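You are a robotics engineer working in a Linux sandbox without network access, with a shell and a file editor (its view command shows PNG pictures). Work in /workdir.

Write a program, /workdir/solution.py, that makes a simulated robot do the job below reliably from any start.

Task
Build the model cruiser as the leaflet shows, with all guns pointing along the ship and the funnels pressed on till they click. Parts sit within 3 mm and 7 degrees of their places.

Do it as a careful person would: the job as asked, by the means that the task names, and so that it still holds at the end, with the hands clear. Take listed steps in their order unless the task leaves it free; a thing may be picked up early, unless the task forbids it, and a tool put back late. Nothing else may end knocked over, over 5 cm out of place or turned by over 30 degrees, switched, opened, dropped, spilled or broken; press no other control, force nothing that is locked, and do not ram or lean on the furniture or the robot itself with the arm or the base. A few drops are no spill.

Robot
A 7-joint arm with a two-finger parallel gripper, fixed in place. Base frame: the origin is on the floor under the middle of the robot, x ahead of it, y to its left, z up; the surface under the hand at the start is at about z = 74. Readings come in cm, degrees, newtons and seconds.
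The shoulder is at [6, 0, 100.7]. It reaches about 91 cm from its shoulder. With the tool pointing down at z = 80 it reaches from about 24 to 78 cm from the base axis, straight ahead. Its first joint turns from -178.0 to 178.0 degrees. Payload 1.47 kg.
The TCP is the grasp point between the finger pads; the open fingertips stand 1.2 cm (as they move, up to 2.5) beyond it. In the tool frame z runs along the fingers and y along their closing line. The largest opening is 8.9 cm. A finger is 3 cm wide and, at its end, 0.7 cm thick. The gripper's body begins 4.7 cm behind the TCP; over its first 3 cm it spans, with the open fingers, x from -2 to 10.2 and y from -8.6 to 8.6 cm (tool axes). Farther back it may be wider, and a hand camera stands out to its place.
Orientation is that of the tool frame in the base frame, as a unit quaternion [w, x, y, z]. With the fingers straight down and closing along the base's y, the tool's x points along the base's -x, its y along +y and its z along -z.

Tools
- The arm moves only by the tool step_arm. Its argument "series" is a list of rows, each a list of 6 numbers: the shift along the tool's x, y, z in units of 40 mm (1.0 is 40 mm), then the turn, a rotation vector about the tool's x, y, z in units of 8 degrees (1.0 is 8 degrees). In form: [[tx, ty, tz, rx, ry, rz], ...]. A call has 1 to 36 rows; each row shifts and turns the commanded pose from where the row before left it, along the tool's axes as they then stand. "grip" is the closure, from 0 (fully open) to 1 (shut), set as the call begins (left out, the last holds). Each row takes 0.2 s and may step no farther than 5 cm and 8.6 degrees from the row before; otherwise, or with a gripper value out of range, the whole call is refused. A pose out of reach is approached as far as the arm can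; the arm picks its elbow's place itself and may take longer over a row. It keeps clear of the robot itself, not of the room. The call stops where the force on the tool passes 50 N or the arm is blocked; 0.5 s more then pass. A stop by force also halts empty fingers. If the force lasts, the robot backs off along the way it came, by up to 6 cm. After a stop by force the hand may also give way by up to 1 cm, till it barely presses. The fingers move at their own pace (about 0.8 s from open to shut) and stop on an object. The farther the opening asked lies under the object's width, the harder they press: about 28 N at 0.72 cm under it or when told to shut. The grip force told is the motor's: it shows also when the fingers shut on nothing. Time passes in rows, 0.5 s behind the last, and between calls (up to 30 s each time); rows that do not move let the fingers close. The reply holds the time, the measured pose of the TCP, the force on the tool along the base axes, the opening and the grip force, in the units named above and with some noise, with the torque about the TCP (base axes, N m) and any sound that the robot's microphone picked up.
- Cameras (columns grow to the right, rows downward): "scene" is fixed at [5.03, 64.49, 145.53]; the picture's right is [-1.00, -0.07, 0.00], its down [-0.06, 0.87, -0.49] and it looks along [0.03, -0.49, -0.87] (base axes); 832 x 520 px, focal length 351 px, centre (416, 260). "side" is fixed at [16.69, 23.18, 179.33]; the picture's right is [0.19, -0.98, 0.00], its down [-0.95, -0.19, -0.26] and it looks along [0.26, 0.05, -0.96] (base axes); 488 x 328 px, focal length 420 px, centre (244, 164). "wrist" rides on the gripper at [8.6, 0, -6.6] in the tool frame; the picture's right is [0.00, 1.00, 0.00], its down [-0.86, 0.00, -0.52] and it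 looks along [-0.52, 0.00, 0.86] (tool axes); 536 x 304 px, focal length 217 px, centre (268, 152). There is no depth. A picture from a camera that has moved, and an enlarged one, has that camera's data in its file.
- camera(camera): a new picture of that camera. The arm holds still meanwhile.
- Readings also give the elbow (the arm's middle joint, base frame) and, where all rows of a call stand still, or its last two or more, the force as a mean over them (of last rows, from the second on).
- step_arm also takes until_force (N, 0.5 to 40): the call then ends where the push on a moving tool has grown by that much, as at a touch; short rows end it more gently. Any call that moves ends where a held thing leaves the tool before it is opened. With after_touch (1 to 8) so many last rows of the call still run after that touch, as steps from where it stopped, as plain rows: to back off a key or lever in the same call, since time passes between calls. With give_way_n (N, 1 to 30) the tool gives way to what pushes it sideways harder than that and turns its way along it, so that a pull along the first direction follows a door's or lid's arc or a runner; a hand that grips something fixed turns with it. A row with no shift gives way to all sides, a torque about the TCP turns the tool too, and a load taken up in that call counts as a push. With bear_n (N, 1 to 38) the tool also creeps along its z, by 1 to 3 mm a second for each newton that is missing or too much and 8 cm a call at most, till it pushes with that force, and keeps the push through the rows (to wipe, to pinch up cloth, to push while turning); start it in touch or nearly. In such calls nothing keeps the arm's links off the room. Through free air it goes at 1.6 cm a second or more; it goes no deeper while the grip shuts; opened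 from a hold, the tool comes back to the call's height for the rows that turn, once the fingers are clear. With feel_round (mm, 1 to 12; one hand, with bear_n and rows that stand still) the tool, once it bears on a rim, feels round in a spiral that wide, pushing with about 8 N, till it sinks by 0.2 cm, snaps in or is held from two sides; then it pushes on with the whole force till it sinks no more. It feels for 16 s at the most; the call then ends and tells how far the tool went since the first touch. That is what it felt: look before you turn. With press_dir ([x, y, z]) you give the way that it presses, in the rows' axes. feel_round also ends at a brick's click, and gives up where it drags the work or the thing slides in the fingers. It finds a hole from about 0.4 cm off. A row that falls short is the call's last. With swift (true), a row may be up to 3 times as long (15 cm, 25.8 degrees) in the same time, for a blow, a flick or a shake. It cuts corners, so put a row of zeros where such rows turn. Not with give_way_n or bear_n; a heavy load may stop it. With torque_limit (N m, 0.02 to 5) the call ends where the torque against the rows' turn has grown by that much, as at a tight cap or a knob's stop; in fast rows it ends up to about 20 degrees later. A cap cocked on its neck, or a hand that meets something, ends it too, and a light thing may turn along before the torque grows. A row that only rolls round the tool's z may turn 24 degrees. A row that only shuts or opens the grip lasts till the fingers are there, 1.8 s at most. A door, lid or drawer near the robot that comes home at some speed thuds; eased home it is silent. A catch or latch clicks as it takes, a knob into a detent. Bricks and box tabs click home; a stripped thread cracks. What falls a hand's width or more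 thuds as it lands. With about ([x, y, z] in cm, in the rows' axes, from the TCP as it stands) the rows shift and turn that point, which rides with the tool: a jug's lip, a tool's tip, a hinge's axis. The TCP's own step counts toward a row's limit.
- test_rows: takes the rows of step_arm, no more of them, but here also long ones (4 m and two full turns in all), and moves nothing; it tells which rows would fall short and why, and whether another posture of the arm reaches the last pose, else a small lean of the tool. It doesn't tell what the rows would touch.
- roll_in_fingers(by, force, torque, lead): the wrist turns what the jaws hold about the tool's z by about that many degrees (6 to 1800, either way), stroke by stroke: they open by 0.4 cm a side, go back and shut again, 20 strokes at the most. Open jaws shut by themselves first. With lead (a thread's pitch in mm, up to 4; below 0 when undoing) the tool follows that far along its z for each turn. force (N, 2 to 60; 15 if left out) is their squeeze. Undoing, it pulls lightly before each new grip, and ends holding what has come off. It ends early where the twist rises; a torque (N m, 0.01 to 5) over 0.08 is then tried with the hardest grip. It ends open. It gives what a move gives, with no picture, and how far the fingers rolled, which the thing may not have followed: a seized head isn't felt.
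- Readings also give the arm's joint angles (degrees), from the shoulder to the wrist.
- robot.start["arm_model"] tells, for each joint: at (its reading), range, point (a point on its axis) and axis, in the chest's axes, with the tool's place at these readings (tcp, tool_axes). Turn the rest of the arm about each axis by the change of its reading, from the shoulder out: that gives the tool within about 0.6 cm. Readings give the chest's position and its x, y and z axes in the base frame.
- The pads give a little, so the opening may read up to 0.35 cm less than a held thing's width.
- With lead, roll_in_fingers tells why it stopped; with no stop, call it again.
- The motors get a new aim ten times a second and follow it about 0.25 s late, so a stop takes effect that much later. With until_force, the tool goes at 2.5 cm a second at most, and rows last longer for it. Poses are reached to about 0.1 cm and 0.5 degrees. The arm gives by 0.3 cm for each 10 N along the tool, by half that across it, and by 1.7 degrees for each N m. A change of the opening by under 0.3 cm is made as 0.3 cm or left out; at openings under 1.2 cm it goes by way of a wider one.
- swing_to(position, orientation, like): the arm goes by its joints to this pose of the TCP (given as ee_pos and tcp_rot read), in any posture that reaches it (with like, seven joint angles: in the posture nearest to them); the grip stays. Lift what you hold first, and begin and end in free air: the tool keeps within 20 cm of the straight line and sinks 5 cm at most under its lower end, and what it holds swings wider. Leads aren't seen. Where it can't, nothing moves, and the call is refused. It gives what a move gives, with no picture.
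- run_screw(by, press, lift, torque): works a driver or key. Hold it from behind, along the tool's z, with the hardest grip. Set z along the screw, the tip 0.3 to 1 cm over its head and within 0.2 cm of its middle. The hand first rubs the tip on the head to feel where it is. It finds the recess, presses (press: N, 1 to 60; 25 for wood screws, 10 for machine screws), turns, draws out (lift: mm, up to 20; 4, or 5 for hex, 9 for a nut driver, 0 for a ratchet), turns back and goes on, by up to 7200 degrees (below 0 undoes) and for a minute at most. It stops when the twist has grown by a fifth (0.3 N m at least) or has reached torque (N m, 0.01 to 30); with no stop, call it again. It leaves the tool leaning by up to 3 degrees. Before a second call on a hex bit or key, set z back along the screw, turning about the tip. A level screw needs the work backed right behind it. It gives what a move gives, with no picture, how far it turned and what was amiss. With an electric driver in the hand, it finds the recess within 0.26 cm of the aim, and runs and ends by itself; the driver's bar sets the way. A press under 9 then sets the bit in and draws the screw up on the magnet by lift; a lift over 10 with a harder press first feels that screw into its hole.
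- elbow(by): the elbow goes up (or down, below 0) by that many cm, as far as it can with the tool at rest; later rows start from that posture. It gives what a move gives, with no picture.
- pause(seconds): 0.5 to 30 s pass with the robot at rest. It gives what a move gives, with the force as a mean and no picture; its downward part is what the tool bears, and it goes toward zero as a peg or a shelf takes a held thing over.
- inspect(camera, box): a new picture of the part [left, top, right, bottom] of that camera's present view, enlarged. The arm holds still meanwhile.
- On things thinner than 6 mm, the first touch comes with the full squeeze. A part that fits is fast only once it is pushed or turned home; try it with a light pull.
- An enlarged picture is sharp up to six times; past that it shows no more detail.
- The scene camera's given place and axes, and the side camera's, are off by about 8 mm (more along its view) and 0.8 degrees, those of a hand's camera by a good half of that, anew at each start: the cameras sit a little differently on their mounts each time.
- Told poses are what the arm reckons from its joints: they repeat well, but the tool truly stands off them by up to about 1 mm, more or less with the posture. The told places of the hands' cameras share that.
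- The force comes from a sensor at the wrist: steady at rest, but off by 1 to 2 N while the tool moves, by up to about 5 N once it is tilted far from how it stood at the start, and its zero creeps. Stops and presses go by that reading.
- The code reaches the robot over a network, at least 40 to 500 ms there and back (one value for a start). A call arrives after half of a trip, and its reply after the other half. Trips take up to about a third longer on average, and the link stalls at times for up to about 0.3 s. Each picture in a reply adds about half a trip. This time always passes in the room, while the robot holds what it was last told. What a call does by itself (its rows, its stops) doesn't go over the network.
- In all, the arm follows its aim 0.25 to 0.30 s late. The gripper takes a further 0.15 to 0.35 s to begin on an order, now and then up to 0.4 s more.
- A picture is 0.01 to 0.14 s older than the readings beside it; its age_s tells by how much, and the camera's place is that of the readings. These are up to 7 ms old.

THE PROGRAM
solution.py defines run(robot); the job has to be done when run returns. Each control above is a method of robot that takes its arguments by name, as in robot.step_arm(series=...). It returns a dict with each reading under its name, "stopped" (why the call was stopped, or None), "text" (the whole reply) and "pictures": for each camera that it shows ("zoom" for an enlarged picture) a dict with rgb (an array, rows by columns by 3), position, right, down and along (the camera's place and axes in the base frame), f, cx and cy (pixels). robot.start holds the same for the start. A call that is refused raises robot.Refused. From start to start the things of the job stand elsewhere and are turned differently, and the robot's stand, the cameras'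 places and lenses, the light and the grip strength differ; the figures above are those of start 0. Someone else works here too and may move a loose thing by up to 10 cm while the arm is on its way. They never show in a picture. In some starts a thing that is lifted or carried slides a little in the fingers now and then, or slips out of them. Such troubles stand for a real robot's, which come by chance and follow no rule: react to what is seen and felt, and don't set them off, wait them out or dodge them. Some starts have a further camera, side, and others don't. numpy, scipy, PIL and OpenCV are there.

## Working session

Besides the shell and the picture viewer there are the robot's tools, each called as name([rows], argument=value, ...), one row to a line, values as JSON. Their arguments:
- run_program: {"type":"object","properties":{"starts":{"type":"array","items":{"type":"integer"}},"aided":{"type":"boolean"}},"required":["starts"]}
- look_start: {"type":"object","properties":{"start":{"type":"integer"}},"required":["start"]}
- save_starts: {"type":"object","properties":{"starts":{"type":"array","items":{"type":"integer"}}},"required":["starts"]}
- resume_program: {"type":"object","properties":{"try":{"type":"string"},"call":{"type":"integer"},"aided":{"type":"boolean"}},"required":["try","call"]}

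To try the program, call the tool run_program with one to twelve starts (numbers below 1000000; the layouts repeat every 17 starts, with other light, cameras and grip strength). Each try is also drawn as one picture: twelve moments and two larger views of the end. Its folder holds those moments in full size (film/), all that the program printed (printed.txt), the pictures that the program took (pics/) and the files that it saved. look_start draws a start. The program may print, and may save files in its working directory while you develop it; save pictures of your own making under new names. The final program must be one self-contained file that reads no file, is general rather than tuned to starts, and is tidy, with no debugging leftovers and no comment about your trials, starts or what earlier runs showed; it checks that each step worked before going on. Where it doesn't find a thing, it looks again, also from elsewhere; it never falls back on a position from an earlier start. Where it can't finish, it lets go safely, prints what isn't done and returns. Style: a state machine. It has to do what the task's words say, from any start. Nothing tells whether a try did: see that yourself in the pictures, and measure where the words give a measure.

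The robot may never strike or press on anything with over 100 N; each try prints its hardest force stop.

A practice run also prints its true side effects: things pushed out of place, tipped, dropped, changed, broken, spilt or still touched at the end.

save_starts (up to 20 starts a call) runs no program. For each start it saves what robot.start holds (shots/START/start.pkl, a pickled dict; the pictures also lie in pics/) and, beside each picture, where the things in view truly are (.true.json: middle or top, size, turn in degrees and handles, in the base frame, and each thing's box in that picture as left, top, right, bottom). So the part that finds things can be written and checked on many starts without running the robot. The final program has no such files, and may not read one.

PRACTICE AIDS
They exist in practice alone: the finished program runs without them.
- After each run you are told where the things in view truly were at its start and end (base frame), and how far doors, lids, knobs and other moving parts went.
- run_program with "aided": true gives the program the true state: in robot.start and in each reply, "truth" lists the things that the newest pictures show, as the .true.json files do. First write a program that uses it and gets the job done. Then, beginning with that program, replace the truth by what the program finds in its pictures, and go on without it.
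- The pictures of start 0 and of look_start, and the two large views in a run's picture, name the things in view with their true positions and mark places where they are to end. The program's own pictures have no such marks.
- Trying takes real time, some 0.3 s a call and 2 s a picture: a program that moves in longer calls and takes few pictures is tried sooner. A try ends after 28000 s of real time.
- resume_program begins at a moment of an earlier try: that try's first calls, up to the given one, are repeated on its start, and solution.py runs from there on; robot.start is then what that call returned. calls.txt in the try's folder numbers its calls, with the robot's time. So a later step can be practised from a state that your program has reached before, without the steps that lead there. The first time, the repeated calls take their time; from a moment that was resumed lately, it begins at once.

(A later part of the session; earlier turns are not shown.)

run_program(starts=[100,101,102,104], aided=true)

```text
start 100: the program ran to its end; ended at 3392 s after 1449 calls; force stops 0; side effects: none; picture: runs/037_start100/film.png
truly, at the start (base frame, cm): cruiser hull middle [50.6, 40.4, 78.3], turned -49.0 degrees; small turret middle [30.2, 63.7, 74.7], turned -59.0 degrees; small turret middle [24.6, 49.6, 74.7], turned -121.0 degrees; small turret middle [35.6, 25.9, 74.7], turned 20.0 degrees; small turret middle [33.4, 21.1, 74.7], turned -45.0 degrees; twin turret middle [23.0, 36.0, 74.8], turned -172.0 degrees; lifeboat middle [13.9, 49.1, 74.7], turned 70.0 degrees; twin turret middle [52.3, 23.4, 74.8], turned 122.0 degrees; lifeboat middle [41.1, 18.8, 74.7], turned -177.0 degrees; deckhouse middle [38.5, 33.1, 75.4],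 turned -45.0 degrees; bridge middle [8.4, 40.9, 75.0], turned 134.0 degrees; wheelhouse middle [31.8, 29.9, 74.9], turned -127.0 degrees; mast middle [64.6, 7.1, 80.5], turned -19.0 degrees; lookout tub middle [19.7, 28.1, 74.6], turned 106.0 degrees; mast middle [66.2, 11.6, 80.5], turned -19.0 degrees; lookout tub middle [14.5, 37.7, 74.6], turned -22.0 degrees
truly, at the end (base frame, cm): cruiser hull middle [50.6, 40.4, 78.3], turned -49.0 degrees; small turret middle [34.4, 53.4, 76.3], turned -55.0 degrees; small turret middle [47.2, 49.4, 81.7], turned -49.0 degrees; small turret middle [42.2, 45.1, 81.7], turned -49.0 degrees; small turret middle [54.1, 31.4, 81.7], turned 131.0 degrees; twin turret middle [38.0, 55.0, 82.2], turned -49.0 degrees; lifeboat middle [48.0, 38.2, 81.7], turned 131.0 degrees; twin turret middle [49.7, 25.5, 74.8], turned 103.0 degrees; lifeboat middle [53.2, 42.7, 81.7], turned 131.0 degrees; deckhouse middle [50.6, 40.5, 82.4], turned -49.0 degrees; bridge middle [44.9, 47.1, 84.2], turned -49.0 degrees; wheelhouse middle [45.0, 47.0, 85.7], turned -49.0 degrees; mast middle [59.2, 30.6, 87.1], turned 106.0 degrees; lookout tub middle [59.2, 30.6, 89.8], turned -4.0 degrees; mast middle [42.0, 50.3, 87.1], turned 111.0 degrees; lookout tub middle [42.0, 50.4, 89.8], turned -110.0 degrees
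Not done: aft small turret, starboard; aft twin turret

start 101: the program ran to its end; ended at 2467 s after 1180 calls; force stops 0; side effects: none; picture: runs/037_start101/film.png
truly, at the start (base frame, cm): cruiser hull middle [47.8, 52.4, 78.3], turned -45.0 degrees; small turret middle [28.1, 46.8, 74.7], turned 47.0 degrees; small turret middle [15.3, 49.3, 74.7], turned -98.0 degrees; small turret middle [53.3, 15.5, 74.7], turned -62.0 degrees; small turret middle [45.8, 21.1, 74.7], turned 107.0 degrees; twin turret middle [25.4, 57.5, 74.8], turned 28.0 degrees; lifeboat middle [47.1, 66.5, 74.7], turned -85.0 degrees; twin turret middle [76.0, 34.2, 74.8], turned -55.0 degrees; lifeboat middle [30.6, 32.9, 74.7], turned 53.0 degrees; deckhouse middle [38.7, 45.8, 75.4], turned -43.0 degrees; bridge middle [29.9, 40.5, 75.0], turned -158.0 degrees; wheelhouse middle [26.2, 35.5, 74.9], turned 84.0 degrees; mast middle [52.1, 24.3, 80.5], turned -38.0 degrees; lookout tub middle [69.0, 20.0, 74.6], turned -154.0 degrees; mast middle [55.0, 28.1, 80.5], turned -38.0 degrees; lookout tub middle [17.4, 57.6, 74.6], turned 49.0 degrees
truly, at the end (base frame, cm): cruiser hull middle [47.7, 52.3, 78.3], turned -45.0 degrees; small turret middle [39.0, 56.3, 81.7], turned -45.0 degrees; small turret middle [51.8, 43.6, 81.7], turned 135.0 degrees; small turret middle [56.5, 48.3, 81.7], turned 136.0 degrees; small turret middle [43.6, 61.0, 81.7], turned -46.0 degrees; twin turret middle [34.0, 65.8, 82.2], turned -45.0 degrees; lifeboat middle [45.3, 49.8, 81.7], turned 135.0 degrees; twin turret middle [61.4, 38.7, 82.2], turned 135.0 degrees; lifeboat middle [50.8, 40.5, 74.8], turned 128.0 degrees; deckhouse middle [47.7, 52.2,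 82.4], turned -45.0 degrees; bridge middle [41.5, 58.4, 84.2], turned -44.0 degrees; wheelhouse middle [41.7, 58.3, 85.7], turned -44.0 degrees; mast middle [38.4, 61.5, 87.1], turned -30.0 degrees; lookout tub middle [57.0, 43.1, 89.8], turned -27.0 degrees; mast middle [57.0, 43.0, 87.1], turned 166.0 degrees; lookout tub middle [38.4, 61.6, 89.8], turned 151.0 degrees
The cruiser is built.

start 102: the program ran to its end; ended at 2351 s after 1167 calls; force stops 0; side effects: cr nest0 on the floor; picture: runs/037_start102/film.png
truly, at the start (base frame, cm): cruiser hull middle [47.2, 46.6, 78.3], turned -45.0 degrees; small turret middle [23.2, 65.5, 74.7], turned -143.0 degrees; small turret middle [32.9, 24.4, 74.7], turned -87.0 degrees; small turret middle [73.5, 36.1, 74.7], turned -130.0 degrees; small turret middle [50.6, 5.7, 74.7], turned -49.0 degrees; twin turret middle [29.1, 52.1, 74.8], turned 128.0 degrees; lifeboat middle [15.1, 45.4, 74.7], turned 131.0 degrees; twin turret middle [63.3, 18.4, 74.8], turned 140.0 degrees; lifeboat middle [57.6, 6.8, 74.7], turned 34.0 degrees; deckhouse middle [37.4, 35.0, 75.4], turned -31.0 degrees; bridge middle [19.7, 61.0, 75.0], turned -136.0 degrees; wheelhouse middle [24.3, 35.0, 74.9], turned 135.0 degrees; mast middle [50.8, 20.2, 80.5], turned -44.0 degrees; lookout tub middle [66.3, 12.1, 74.6], turned 41.0 degrees; mast middle [54.2, 23.7, 80.5], turned -44.0 degrees; lookout tub middle [40.7, 64.9, 74.6], turned -130.0 degrees
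truly, at the end (base frame, cm): cruiser hull middle [47.2, 46.6, 78.3], turned -45.0 degrees; small turret middle [38.5, 50.8, 81.7], turned -45.0 degrees; small turret middle [43.2, 55.4, 81.7], turned -45.0 degrees; small turret middle [51.2, 37.9, 81.7], turned 135.0 degrees; small turret middle [56.0, 42.5, 81.7], turned 135.0 degrees; twin turret middle [60.8, 33.0, 82.2], turned 135.0 degrees; lifeboat middle [49.7, 49.0, 81.7], turned -45.0 degrees; twin turret middle [33.7, 60.3, 82.2], turned -45.0 degrees; lifeboat middle [44.8, 44.2, 81.7], turned -46.0 degrees; deckhouse middle [47.3, 46.6, 82.4], turned -45.0 degrees; bridge middle [41.1, 52.9, 84.2], turned -45.0 degrees; wheelhouse middle [41.2, 52.8, 85.7], turned 135.0 degrees; lookout tub middle [61.0, 73.9, 1.0], turned 7.0 degrees; mast middle [56.5, 37.3, 87.1], turned 90.0 degrees; lookout tub middle [38.1, 55.9, 89.8], turned -74.0 degrees; funnel middle [44.8, 49.1, 85.9], turned -82.0 degrees
Not done: aft lookout tub

start 104: the program ran to its end; ended at 2037 s after 962 calls; force stops 0; side effects: none; picture: runs/037_start104/film.png
truly, at the start (base frame, cm): cruiser hull middle [55.2, 47.4, 78.3], turned -44.0 degrees; small turret middle [24.6, 49.7, 74.7], turned 83.0 degrees; small turret middle [43.7, 73.6, 74.7], turned 17.0 degrees; small turret middle [41.0, 38.5, 74.7], turned -50.0 degrees; small turret middle [60.6, 6.4, 74.7], turned 147.0 degrees; twin turret middle [31.7, 45.1, 74.8], turned -130.0 degrees; lifeboat middle [44.7, 32.5, 74.7], turned -109.0 degrees; twin turret middle [80.1, 22.8, 74.8], turned -65.0 degrees; lifeboat middle [61.4, 25.3, 74.7], turned -101.0 degrees; deckhouse middle [49.6, 38.7, 75.4], turned -39.0 degrees;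 bridge middle [27.7, 63.6, 75.0], turned -3.0 degrees; wheelhouse middle [41.3, 24.1, 74.9], turned -6.0 degrees; mast middle [65.2, 16.5, 80.5], turned -50.0 degrees; lookout tub middle [57.7, 13.1, 74.6], turned 116.0 degrees; mast middle [68.9, 19.6, 80.5], turned -50.0 degrees; lookout tub middle [30.9, 51.7, 74.6], turned 40.0 degrees
truly, at the end (base frame, cm): cruiser hull middle [55.2, 47.4, 78.3], turned -44.0 degrees; small turret middle [59.4, 38.7, 81.7], turned 135.0 degrees; small turret middle [64.0, 43.5, 81.7], turned 136.0 degrees; small turret middle [51.0, 56.1, 81.7], turned -45.0 degrees; small turret middle [46.3, 51.3, 81.7], turned -40.0 degrees; twin turret middle [42.2, 34.8, 74.8], turned -24.0 degrees; lifeboat middle [57.6, 49.8, 81.7], turned 136.0 degrees; twin turret middle [41.3, 60.8, 82.2], turned -44.0 degrees; lifeboat middle [52.8, 45.0, 81.7], turned -44.0 degrees; deckhouse middle [55.1, 47.4, 82.4], turned -44.0 degrees; bridge middle [48.9, 53.6, 84.2], turned -44.0 degrees; wheelhouse middle [49.0, 53.5, 85.7], turned 136.0 degrees; lookout tub middle [45.8, 56.6, 89.8], turned 59.0 degrees; mast middle [75.5, 40.3, 74.4], turned 6.0 degrees; lookout tub middle [30.9, 51.9, 74.6], turned 40.0 degrees; funnel middle [59.1, 43.6, 85.9], turned 133.0 degrees
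Not done: aft twin turret; aft mast; aft lookout tub
```

```bash
cd /workdir && dev/b && grep -n '^TROUBLE' solution.py; wc -l dev/*.py solution.py; ls; dev/st 037
```

```text
2380 ../solution.py
67:TROUBLE = 0  #DEV
   117 dev/arm.py
   194 dev/bench.py
    66 dev/debug.py
     9 dev/dv.py
    43 dev/e1.py
    20 dev/e2.py
    16 dev/e3.py
    32 dev/e4.py
     9 dev/e5.py
     5 dev/ed.py
   223 dev/geom.py
    11 dev/head.py
   772 dev/job.py
    97 dev/kin.py
    49 dev/measure_parts.py
   187 dev/models.py
    11 dev/mont.py
    36 dev/off.py
    18 dev/offsurvey.py
   255 dev/plan.py
    19 dev/remeasure.py
    16 dev/replay.py
   230 dev/survey.py
   228 dev/vis.py
    47 dev/xlib.py
  2380 solution.py
  5090 total
__pycache__
dev
pics
runs
shots
solution.py
start0
v
== 037_start100 cpu  893.1 Not done: aft small turret, starboard; aft twin turret
TROUBLE fore small turret, port 8 20 [33.87 55.36 85.51]
DROPPED small turret CARRY [36.08 47.11 85.58] 
search c49 d1
IN SEAT? fore small turret, port 0.096 0.205 [-0.05 -0.02 -0.05 -0.04 -0.18 -1.01 0. ]
search c58 d2
IN SEAT? fore small turret, port 0.082 0.172 [ 0. 0.03 -0.01 0.41 -0.26 -0.67 -0. ]
search c78 d3
IN SEAT? fore small turret, port 0.121 0.245 [ 0.01 0.01 -0.03 -0.11 -0.26 -0.21 -0.01]
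search c96 d4
IN SEAT? fore small turret, port 0.089 0.192 [ 0.03 0.01 0.05 0.24 -0.57 -1.43 0. ]
MISSED [-0. -0.03 -0.01]
search c150 d8
GONE small turret [33.39 21.07 74.8 ]
IN SEAT? fore small turret, starboard 0.0 0.0 [0. 0. 0. 0. 0. 0. 0.] FOUND small turret 0.716 0.774 1.702 [30.32 25.71 74.8 ] [-0.
search c153 d9
IN SEAT? fore small turret, starboard 0.0 0.0 [0. 0. 0. 0. 0. 0. 0.]
search c165 d10
IN SEAT? fore small turret, starboard 0.103 0.215 [ 0.12 -0. -0.01 0.17 0. 3.74 0.
search c183 d11
IN SEAT? fore small turret, starboard 0.102 0.211 [ 0.13 0.08 0.01 0.16 -0.11 -1.26 0.
search c203 d12
IN SEAT? fore small turret, starboard 0.095 0.189 [ 0.12 0.06 0. 0.34 -0.18 -2.24 -0.
TROUBLE aft small turret, port 9 29 [34.4 27.18 79.77]
DROPPED small turret CARRY [37.02 28.05 79.91] 
search c264 d16
IN SEAT? aft small turret, port 0.13 0.212 [-0.02 -0.03 -0.03 -0.07 -0.06 0.75 0. ] FOUND small turret 0.657 0.762 2.482 [36.89 23
search c282 d18
IN SEAT? aft small turret, port 0.106 0.221 [-0.02 0.03 0.02 -0.37 0.46 3.68 0. ]
search c302 d19
IN SEAT? aft small turret, port 0.086 0.185 [ 0.04 0.01 0.04 -0.24 0.44 3.56 -0. ]
search c320 d20
IN SEAT? aft small turret, port 0.115 0.224 [-0.03 -0.02 -0. -0.11 0.04 3.14 -0. ] FOUND small turret 0.546 0.582 0.951 [41.99 71.
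PLAN small turret cost 3.3 [36.92 23.73 74.74] False seen 0.766 0.839
search c365 d22
IN SEAT? aft small turret, port 0.0 0.0 [0. 0. 0. 0. 0. 0. 0.] FOUND small turret 0.572 0.653 1.891 [21.27 49.58 74.91] [0.02 1. 0
search c383 d24
IN SEAT? aft small turret, port 0.107 0.224 [-0.1 -0.02 0.04 -0.6 0.14 0.08 -0. ]
search c403 d25
IN SEAT? aft small turret, port 0.084 0.179 [ 0.05 -0.03 0.02 -0.13 -0.11 4.01 0. ]
search c423 d26
IN SEAT? aft small turret, port 0.125 0.232 [-0.02 -0.07 0.01 0.05 0.03 2.25 -0. ]
PLAN small turret cost 24.8 [21.27 49.58 74.94] False seen 0.684 0.745
NO PLAN aft small turret, starboard 0
search c486 d31
IN SEAT? aft small turret, starboard 0.0 0.0 [0. 0. 0. 0. 0. 0. 0.] FOUND small turret 0.678 0.827 0.84 [36.78 59.14 75.73] [0.38 
search c504 d33
IN SEAT? aft small turret, starboard 0.129 0.27 [ 0.05 0.17 0.05 0.17 -0.5 -4.94 -0.01 FOUND small turret 0.501 0.62 0.823 [35.15 
search c536 d35
IN SEAT? aft small turret, starboard 0.084 0.152 [ 0. -0.06 0.01 0.05 0.07 0.13 -0. 
search c556 d36
IN SEAT? aft small turret, starboard 0.125 0.227 [ 0.13 0.07 0.02 0.04 0.17 3.27 -0. 
NO PLAN aft small turret, starboard 0
search c576 d37
IN SEAT? aft small turret, starboard 0.0 0.0 [0. 0. 0. 0. 0. 0. 0.]
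search c588 d38
IN SEAT? aft small turret, starboard 0.083 0.171 [-0.19 -0.03 0.05 0. -0. 1.41 0. 
search c608 d39
IN SEAT? aft small turret, starboard 0.102 0.2 [ 0.14 0.1 0.01 0.16 -0.05 -1.77 -0. ]
search c626 d40
IN SEAT? aft small turret, starboard 0.13 0.238 [ 0.14 0.05 0.02 0.2 0. 2.1 -0. FOUND small turret 0.561 0.586 1.028 [41.97 71.16 
NO PLAN aft small turret, starboard 0
search c657 d42
IN SEAT? aft small turret, starboard 0.0 0.0 [0. 0. 0. 0. 0. 0. 0.] FOUND small turret 0.565 0.689 0.656 [37.1 59.51 75.16] [0.41 
search c675 d44
IN SEAT? aft small turret, starboard 0.121 0.253 [ 0.07 0.17 0.06 0.06 -0.59 -5.19 -0. 
search c695 d45
IN SEAT? aft small turret, starboard 0.097 0.188 [ 0.12 0.11 0.01 -0.05 0.08 0.15 -0. 
search c715 d46
IN SEAT? aft small turret, starboard 0.101 0.188 [ 0.05 0. 0.01 0.23 0.02 -3.18 0. 
GIVEN UP aft small turret, starboard
TROUBLE aft twin turret 5 10 [53.29 23.65 84.45]
DROPPED twin turret CARRY [60.49 25.46 85.99] 
search c821 d56
IN SEAT? aft small turret, starboard 0.108 0.23 [ 0.01 -0.1 -0.02 0.42 0.07 3.76 -0. 
IN SEAT? aft twin turret 0.145 0.239 [ 0.02 -0.09 -0.07 -0.13 -0.46 1.31 0.01] FOUND twin turret 0.508 0.62 0.812 [68.46 44.69 77.
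      3 NO ROUTE True
search c831 d57
IN SEAT? aft small turret, starboard 0.117 0.243 [ 0.02 0.15 0.04 -0.01 -0.24 -6.33 0. 
search c851 d58
IN SEAT? aft small turret, starboard 0.09 0.173 [ 0.07 0.06 0.01 -0.04 0.08 -3.1 0. 
search c869 d59
IN SEAT? aft small turret, starboard 0.125 0.233 [ 0.13 0.07 0.02 0.09 0.08 1.91 -0. 
NO PLAN aft twin turret 1
search c899 d63
IN SEAT? aft small turret, starboard 0.107 0.231 [-0.03 -0.11 -0.09 0.15 -0.2 0.88 0. 
IN SEAT? aft twin turret 0.0 0.0 [0. 0. 0. 0. 0. 0. 0.] FOUND twin turret 0.647 0.746 1.004 [56.47 55.57 75.29] [-0.02 -0.83 -0.56
      6 NO ROUTE True
NO PLAN aft twin turret 1
search c913 d64
IN SEAT? aft twin turret 0.0 0.0 [0. 0. 0. 0. 0. 0. 0.]
search c923 d65
IN SEAT? aft twin turret 0.118 0.247 [-0.06 0.09 -0.02 -0.32 0.04 -2.86 0. ]
search c943 d66
IN SEAT? aft twin turret 0.161 0.264 [-0.12 0.11 0.03 0.44 0.17 -2.05 -0. ]
search c961 d67
IN SEAT? aft twin turret 0.227 0.359 [ 0.02 0. 0.09 -0.71 -0.83 -1.33 0.01]
NO PLAN aft twin turret 0
search c981 d68
IN SEAT? aft twin turret 0.0 0.0 [0. 0. 0. 0. 0. 0. 0.] FOUND twin turret 0.508 0.682 0.96 [51.65 60.86 75.6 ] [-0.2 0.72 0.66]
search c1003 d70
IN SEAT? aft twin turret 0.112 0.235 [-0.03 0.02 0.1 -0.31 -0.11 -2.79 -0.01]
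search c1023 d71
IN SEAT? aft twin turret 0.141 0.277 [-0.11 0.15 -0.03 1. 0.32 -2.9 0. ]
search c1041 d72
IN SEAT? aft twin turret 0.24 0.36 [ 0.02 -0.02 0.08 -1.09 -0.83 -1.2 0.01]
GIVEN UP aft twin turret
PLAN funnel cost 8.4 [52.78 2.41 75.24] False seen 0.799 0.916
TROUBLE fore mast 13 27 [54.55 28.64 93.01]
DROPPED mast CARRY [48.74 35.32 92.93] 
search c1252 d95
IN SEAT? aft twin turret 0.167 0.265 [ 0.04 -0.07 0.04 0.36 -0.42 -0.5 0. ]
IN SEAT? fore mast 0.094 0.189 [-0.02 -0.02 -0. 0.1 -0.05 -0.11 -0. ] FOUND twin turret 0.744 0.801 4.121 [49.63 25.51 74.83] [ 0.
TROUBLE aft lookout tub 12 17 [34.12 33.35 83.35]
DROPPED lookout tub CARRY [44.19 34.74 89.95] 
search c1385 d111
IN SEAT? aft lookout tub 0.0 0.0 [0. 0. 0. 0. 0. 0. 0.] FOUND lookout tub 0.871 0.893 2.767 [28.63 32.19 74.69] [0.03 0.04 1. ]
   landings 1
== 037_start101 cpu  300.9 The cruiser is built.
TROUBLE fore small turret, starboard 13 27 [53.63 36.11 90.32]
DROPPED small turret CARRY [51.5 44.36 90.25] 
search c91 d5
GONE funnel [40.33 34.69 75.19]
IN SEAT? fore small turret, starboard 0.123 0.26 [ 0.04 0.08 0.01 -0.06 -0.41 -1.35 -0. FOUND funnel 0.803 0.836 4.443 [39.76 34.1
PLAN small turret cost 38.1 [41.67 30.65 74.68] False seen 0.829 0.868
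PLAN small turret cost 27.2 [26.17 48.21 74.81] False seen 0.709 0.811
PLAN small turret cost 14.1 [26.17 48.21 76.15] False seen 0.626 0.714
TROUBLE starboard lifeboat 14 23 [43.41 47.7 85.76]
DROPPED lifeboat CARRY [47.31 51.93 86.85] 
search c294 d24
IN SEAT? starboard lifeboat 0.271 0.403 [ 0.09 0.06 -0.06 -0.33 0.53 1.08 -0.01] FOUND lifeboat 0.7 0.765 3.094 [50.37 39.64 74.81
PLAN deckhouse cost 8.7 [38.59 45.83 75.38] False seen 0.744 0.795
PLAN lifeboat cost 27.8 [50.66 39.53 74.87] False seen 0.688 0.812
MISSED [-0.04 -0.03 0.15]
search c350 d30
PLAN lifeboat cost 28.6 [50.68 39.61 75.03] False seen 0.643 0.891
MISSED [-0.05 0.03 -0.01]
search c371 d31
PLAN lifeboat cost 29.3 [50.57 39.69 74.83] False seen 0.632 0.829
MISSED [-0.04 -0.07 0.22]
search c393 d32
PLAN lifeboat cost 30.6 [50.64 39.8 74.96] False seen 0.625 0.891
MISSED [0.12 0.04 0.34]
search c413 d33
PLAN lifeboat cost 31.0 [50.5 39.91 74.85] False seen 0.705 0.861
MISSED [-0.04 -0.09 0.69]
search c433 d34
PLAN lifeboat cost 32.9 [50.54 40.1 74.97] False seen 0.635 0.903
MISSED [-0.06 -0.01 0.04]
search c453 d35
PLAN lifeboat cost 33.7 [50.56 39.98 74.84] False seen 0.815 0.861
MISSED [ 0.02 -0.03 -0.02]
search c475 d36
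NO PLAN starboard lifeboat 1
search c485 d37
IN SEAT? starboard lifeboat 0.172 0.276 [ 0.08 0.1 0.03 -0.02 -0.82 -0.08 0. ] FOUND lifeboat 0.792 0.872 4.671 [50.36 40.22 74.93
PLAN lifeboat cost 27.9 [50.43 40.25 74.85] False seen 0.78 0.854
MISSED [-0.02 0.02 0.17]
search c515 d39
GIVEN UP starboard lifeboat
PLAN twin turret cost 8.6 [75.94 34.41 74.92] False seen 0.842 0.879
TROUBLE aft twin turret 12 20 [43.36 51.23 86.11]
DROPPED twin turret CARRY [51.52 46.85 86.21] 
search c583 d44
IN SEAT? aft twin turret 0.143 0.269 [ 0.13 -0.09 0.04 0.29 0.93 1.91 -0.01] FOUND twin turret 0.844 0.875 5.419 [49.54 51.44 81.8
PLAN twin turret cost 9.1 [49.54 51.47 81.84] False seen 0.854 0.868
PLAN twin turret cost 34.4 [12.1 56.82 74.92] False seen 0.812 0.848
PLAN twin turret cost 14.0 [12.1 56.82 75.5 ] False seen 0.721 0.805
TROUBLE middle funnel 12 33 [42.86 39.96 82. ]
DROPPED funnel CARRY [43.58 41.54 83.68] 
search c823 d73
IN SEAT? middle funnel 0.046 0.107 [ 0.02 -0.15 -0.06 -0.02 -0.41 0.19 -0.01] FOUND funnel 0.807 0.888 4.387 [40.02 40.12 75.27] [
PLAN funnel cost 8.2 [40.04 40.12 75.23] False seen 0.865 0.922
TROUBLE fore mast 28 39 [39.53 50.66 88.6 ]
DROPPED mast CARRY [36.53 52.97 88.51] 
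search c928 d82
IN SEAT? fore mast 0.134 0.245 [ 0.03 -0.05 0.03 -0.3 0.65 -0.13 -0.01] FOUND mast 0.677 0.802 3.093 [27.16 46.79 74.47] [-0.92 -0
TROUBLE aft mast 19 27 [48.23 39.88 85.61]
DROPPED mast CARRY [50.72 38.23 92.76] 
search c997 d91
GONE lifeboat [50.43 40.28 74.99]
IN SEAT? starboard lifeboat 0.548 0.669 [-0. 0.1 -0.03 0.22 0.52 -2.67 -0. ]
IN SEAT? aft mast 0.11 0.216 [ 0.02 0.04 -0. 0.06 -0.08 0.01 0. ] FOUND mast 0.788 0.882 4.123 [43.78 42.32 74.4 ] [-1. -0.04 -0. 
NO PLAN aft mast 1
search c1037 d99
IN SEAT? aft mast 0.115 0.176 [-0.02 -0.01 0. 0.31 0.34 0.01 -0. ] FOUND mast 0.775 0.899 4.165 [43.79 42.39 74.45] [-1. 0.02 0.01
PLAN mast cost 35.0 [43.79 42.37 74.43] False seen 0.909 0.939
PLAN lookout tub cost 0.5 [69.06 20.12 74.61] True seen 0.903 0.929 OK* check BAD OK* check BAD check ok
== 037_start102 cpu  333.8 Not done: aft lookout tub
TROUBLE fore small turret, starboard 22 28 [44.92 52.77 90.35]
DROPPED small turret CARRY [43.11 55.41 89.59] 
search c75 d4
IN SEAT? fore small turret, starboard 0.099 0.21 [ 0.04 -0.05 0.01 0.11 -0.07 -4.85 -0. FOUND small turret 0.74 0.837 3.103 [47.69
TROUBLE aft small turret, starboard 25 27 [55.85 43.45 85.57]
DROPPED small turret CARRY [55.95 42.49 85.54] 
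search c163 d14
IN SEAT? aft small turret, starboard 0.128 0.278 [-0.02 0.14 0.02 -0.07 -0.38 1.79 -0.0 FOUND small turret 0.809 0.891 3.632 [54.1
PLAN small turret cost 39.7 [54.2 51.1 74.6] False seen 0.626 0.858
PLAN small turret cost 26.9 [31.9 28.42 74.81] False seen 0.77 0.819
PLAN small turret cost 14.0 [31.9 28.42 76.15] False seen 0.736 0.835
TROUBLE fore funnel 11 25 [30.66 45.23 81.64]
DROPPED funnel CARRY [34.06 44.74 84.8 ] 
search c467 d51
IN SEAT? fore funnel 0.118 0.279 [-0.04 -0.02 -0.02 -0.21 -0.15 -0.03 0.01] FOUND funnel 0.818 0.883 4.471 [36.53 45.94 75.17] [-0
TROUBLE middle funnel 21 28 [41.39 41.22 91.7 ]
DROPPED funnel CARRY [43.09 40.91 92.74] 
search c527 d56
IN SEAT? middle funnel 0.084 0.199 [ 0.04 0.03 -0.09 -0.6 0.28 -0.43 -0. ] FOUND funnel 0.828 0.885 4.571 [39.86 40.58 75.11] [-1.
PLAN funnel cost 15.4 [36.54 45.96 75.17] False seen 0.741 0.824
PLAN funnel cost 10.1 [39.88 40.6 75.14] False seen 0.659 0.816
TROUBLE fore lookout tub 9 20 [58.62 34.19 95.91]
DROPPED lookout tub CARRY [53.61 41.81 97.04] 
search c704 d75
IN SEAT? fore lookout tub 0.0 0.0 [0. 0. 0. 0. 0. 0. 0.] FOUND lookout tub 0.814 0.866 3.036 [60.31 44.76 74.61] [-0. -0.02 1. ]
MISSED [ 0.02 0.03 -0.07]
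search c743 d80
GONE lookout tub [40.64 64.92 74.63]
IN SEAT? fore lookout tub 0.0 0.0 [0. 0. 0. 0. 0. 0. 0.] FOUND lookout tub 0.799 0.828 1.733 [35.27 70.22 74.62] [-0. -0. 1.]
PLAN lookout tub cost 1.5 [35.27 70.22 74.62] True seen 0.895 0.957 check BAD check ok
PLAN lookout tub cost 1.9 [60.27 44.73 74.56] False seen 0.734 0.932
search c797 d85
IN SEAT? aft lookout tub 0.0 0.0 [0. 0. 0. 0. 0. 0. 0.] FOUND lookout tub 0.934 0.964 2.024 [21.99 46.77 74.62] [-0. -0. 1.]
TROUBLE aft lookout tub 9 15 [43.22 44.1 91.54]
DROPPED lookout tub CARRY [51.32 40.48 93.52] heard: thud, thud
search c812 d86
IN SEAT? aft lookout tub 0.135 0.267 [-0.07 -0.04 -0.02 0.18 -0.55 -0.48 -0.01]
search c823 d87
IN SEAT? aft lookout tub 0.259 0.419 [-0.07 -0.08 0.04 -1.06 -0.11 -0.16 0. ]
search c841 d88
IN SEAT? aft lookout tub 0.224 0.424 [-0.01 0.07 0.01 0.03 -0.05 0.17 0. ] FOUND lookout tub 0.673 0.747 1.227 [54.79 43.56 83.76]
search c870 d90
IN SEAT? aft lookout tub 0.228 0.392 [-0.06 0.01 -0.02 0.08 -0.15 -0.02 0. ] FOUND lookout tub 0.599 0.683 1.041 [50.65 39.27 84.1
NO PLAN aft lookout tub 0
search c908 d95
IN SEAT? aft lookout tub 0.156 0.307 [-0. 0. 0.09 0.07 0. -0.53 0. ]
search c917 d96
IN SEAT? aft lookout tub 0.295 0.421 [-0.03 0. -0.01 -1.3 -0.02 0.08 0. ]
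search c937 d97
IN SEAT? aft lookout tub 0.219 0.357 [-0.07 -0.06 -0. 0.18 -0.17 -0.01 0. ] FOUND lookout tub 0.612 0.702 1.074 [54.65 43.4 83.92]
search c964 d99
IN SEAT? aft lookout tub 0.289 0.435 [ 0. 0.06 -0.01 0.03 -0. -0.03 -0. ] FOUND lookout tub 0.631 0.711 1.112 [50.36 38.99 83.76] 
NO PLAN aft lookout tub 0
search c993 d101
IN SEAT? aft lookout tub 0.163 0.315 [ 0.01 0.03 0.08 0.23 -0.24 -0.14 0. ]
search c1003 d102
IN SEAT? aft lookout tub 0.276 0.421 [-0.02 -0.01 0.08 -0.6 0.12 0.17 -0. ]
search c1023 d103
IN SEAT? aft lookout tub 0.293 0.477 [ 0.04 0.1 -0.01 0.13 -0.02 -0.01 0. ] FOUND lookout tub 0.6 0.687 1.036 [54.63 43.46 83.94] 
search c1050 d105
IN SEAT? aft lookout tub 0.266 0.404 [ 0. 0.03 0.01 0.05 -0.2 -0.12 -0. ] FOUND lookout tub 0.603 0.684 1.061 [50.55 39.22 83.96] 
NO PLAN aft lookout tub 0
search c1079 d107
IN SEAT? aft lookout tub 0.15 0.296 [-0.06 0.05 0.03 -0.09 -0.31 -0.2 -0. ]
search c1089 d108
IN SEAT? aft lookout tub 0.283 0.416 [-0.02 0.02 0.01 -1.36 0.02 0.18 0. ]
search c1109 d109
IN SEAT? aft lookout tub 0.195 0.334 [ 0.03 -0.09 -0.02 -0.12 0.01 -0.09 0. ] FOUND lookout tub 0.637 0.713 1.109 [54.75 43.55 83.
search c1136 d111
IN SEAT? aft lookout tub 0.303 0.455 [-0. -0.01 0.01 0.16 -0.17 0. -0. ] FOUND lookout tub 0.613 0.699 1.093 [50.58 39.3 84.2 ] [-
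GIVEN UP aft lookout tub
   landings 1
== 037_start104 cpu  291.8 Not done: aft twin turret; aft mast; aft lookout tub
TROUBLE fore twin turret 12 14 [40.56 59.72 85.92]
DROPPED twin turret CARRY [41.27 60.91 85.98] 
search c229 d21
IN SEAT? fore twin turret 0.137 0.239 [-0.02 -0.02 -0.05 -0.33 0.04 -0.33 0. ] FOUND twin turret 0.554 0.675 0.641 [57.09 62.25 74
      3 NO ROUTE True
NO PLAN aft twin turret 1
search c273 d28
IN SEAT? aft twin turret 0.0 0.0 [0. 0. 0. 0. 0. 0. 0.] FOUND twin turret 0.506 0.67 0.874 [58.12 61.71 76.05] [-0.16 0.99 -0.03]
      3 NO ROUTE True
NO PLAN aft twin turret 1
search c285 d29
IN SEAT? aft twin turret 0.0 0.0 [0. 0. 0. 0. 0. 0. 0.]
search c295 d30
IN SEAT? aft twin turret 0.128 0.238 [-0.11 0.1 -0.16 -1.83 -0.91 -2.59 0.01] FOUND twin turret 0.736 0.747 3.609 [28.39 41.78 74.
PLAN twin turret cost 20.8 [28.38 41.83 74.68] False seen 0.837 0.869
PLAN twin turret cost 16.5 [31.36 42.38 74.92] False seen 0.874 0.881
PLAN twin turret cost 8.3 [31.36 42.38 77.55] False seen 0.527 0.853
TROUBLE aft twin turret 12 32 [44.12 38.36 79.78]
DROPPED twin turret CARRY [47.97 36.78 81.21] 
search c390 d35
IN SEAT? aft twin turret 0.0 0.0 [0. 0. 0. 0. 0. 0. 0.] FOUND twin turret 0.792 0.804 4.888 [42.48 35.32 74.68] [-0. -0.01 -1. ]
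GIVEN UP aft twin turret
TROUBLE deckhouse 8 10 [53.85 45.27 86.84]
DROPPED deckhouse CARRY [55.18 47.45 87.06] 
search c432 d40
IN SEAT? deckhouse 0.769 0.807 [ 0.13 0.1 0.3 1.32 1.28 -1.18 0.01]
WRONG deckhouse
TROUBLE bridge 6 10 [41.34 58.29 87.45]
DROPPED bridge CARRY [47.91 54.33 87.63] 
search c513 d54
IN SEAT? bridge 0.198 0.249 [-0.03 0.07 -0.07 -0.15 1.06 -0.4 0. ] FOUND bridge 0.74 0.821 2.58 [29.13 42.78 74.95] [ 0. -0.01 1. 
TROUBLE fore funnel 15 24 [41.74 45.16 83.68]
DROPPED funnel CARRY [46.4 44.37 87.93] 
search c601 d65
IN SEAT? fore funnel 0.07 0.16 [ 0.15 -0.04 0.03 1.39 2.09 0.68 -0.01] FOUND funnel 0.752 0.822 4.078 [44.78 40.04 75.18] [-1. 0.0
TROUBLE aft funnel 34 36 [57.07 41.99 93.73]
DROPPED funnel CARRY [59.09 43.6 93.62] 
search c694 d76
IN SEAT? aft funnel 0.104 0.246 [-0.02 -0.04 -0.06 -0. 0.68 -0.04 -0.01] FOUND funnel 0.72 0.823 3.097 [42.56 39.73 75.25] [-1. 0.
TROUBLE aft mast 21 28 [66.22 33.46 89.9 ]
DROPPED mast CARRY [65.37 35.97 91.6 ] 
search c787 d87
GONE twin turret [42.48 35.28 74.69]
IN SEAT? aft twin turret 0.139 0.247 [-0.11 -0.07 0.07 0.36 -0.53 0.45 -0. ]
IN SEAT? aft mast 0.131 0.275 [-0.12 -0.03 0.02 0.94 0.07 0.17 -0.01] FOUND twin turret 0.864 0.886 4.157 [42.19 34.86 74.75] [-0.
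NO PLAN aft mast 1
search c835 d95
IN SEAT? aft mast 0.14 0.261 [ 0.03 -0.04 0.1 -1.06 -1.92 0.05 0.01] FOUND mast 0.762 0.823 3.661 [75.54 40.39 74.24] [-1. 0.06 -0
NO PLAN aft mast 1
search c857 d97
IN SEAT? aft mast 0.143 0.257 [-0.02 -0.01 0.08 -1.97 -2.71 0.75 0.01] FOUND mast 0.74 0.809 3.483 [75.52 40.37 74.26] [-1. 0.06 -
NO PLAN aft mast 1
search c883 d99
IN SEAT? aft mast 0.136 0.252 [ 0.02 0.03 0.01 -1.06 -1.81 -0.09 0.01] FOUND mast 0.741 0.815 3.511 [75.51 40.36 74.35] [-1. -0. -
GIVEN UP aft mast
```

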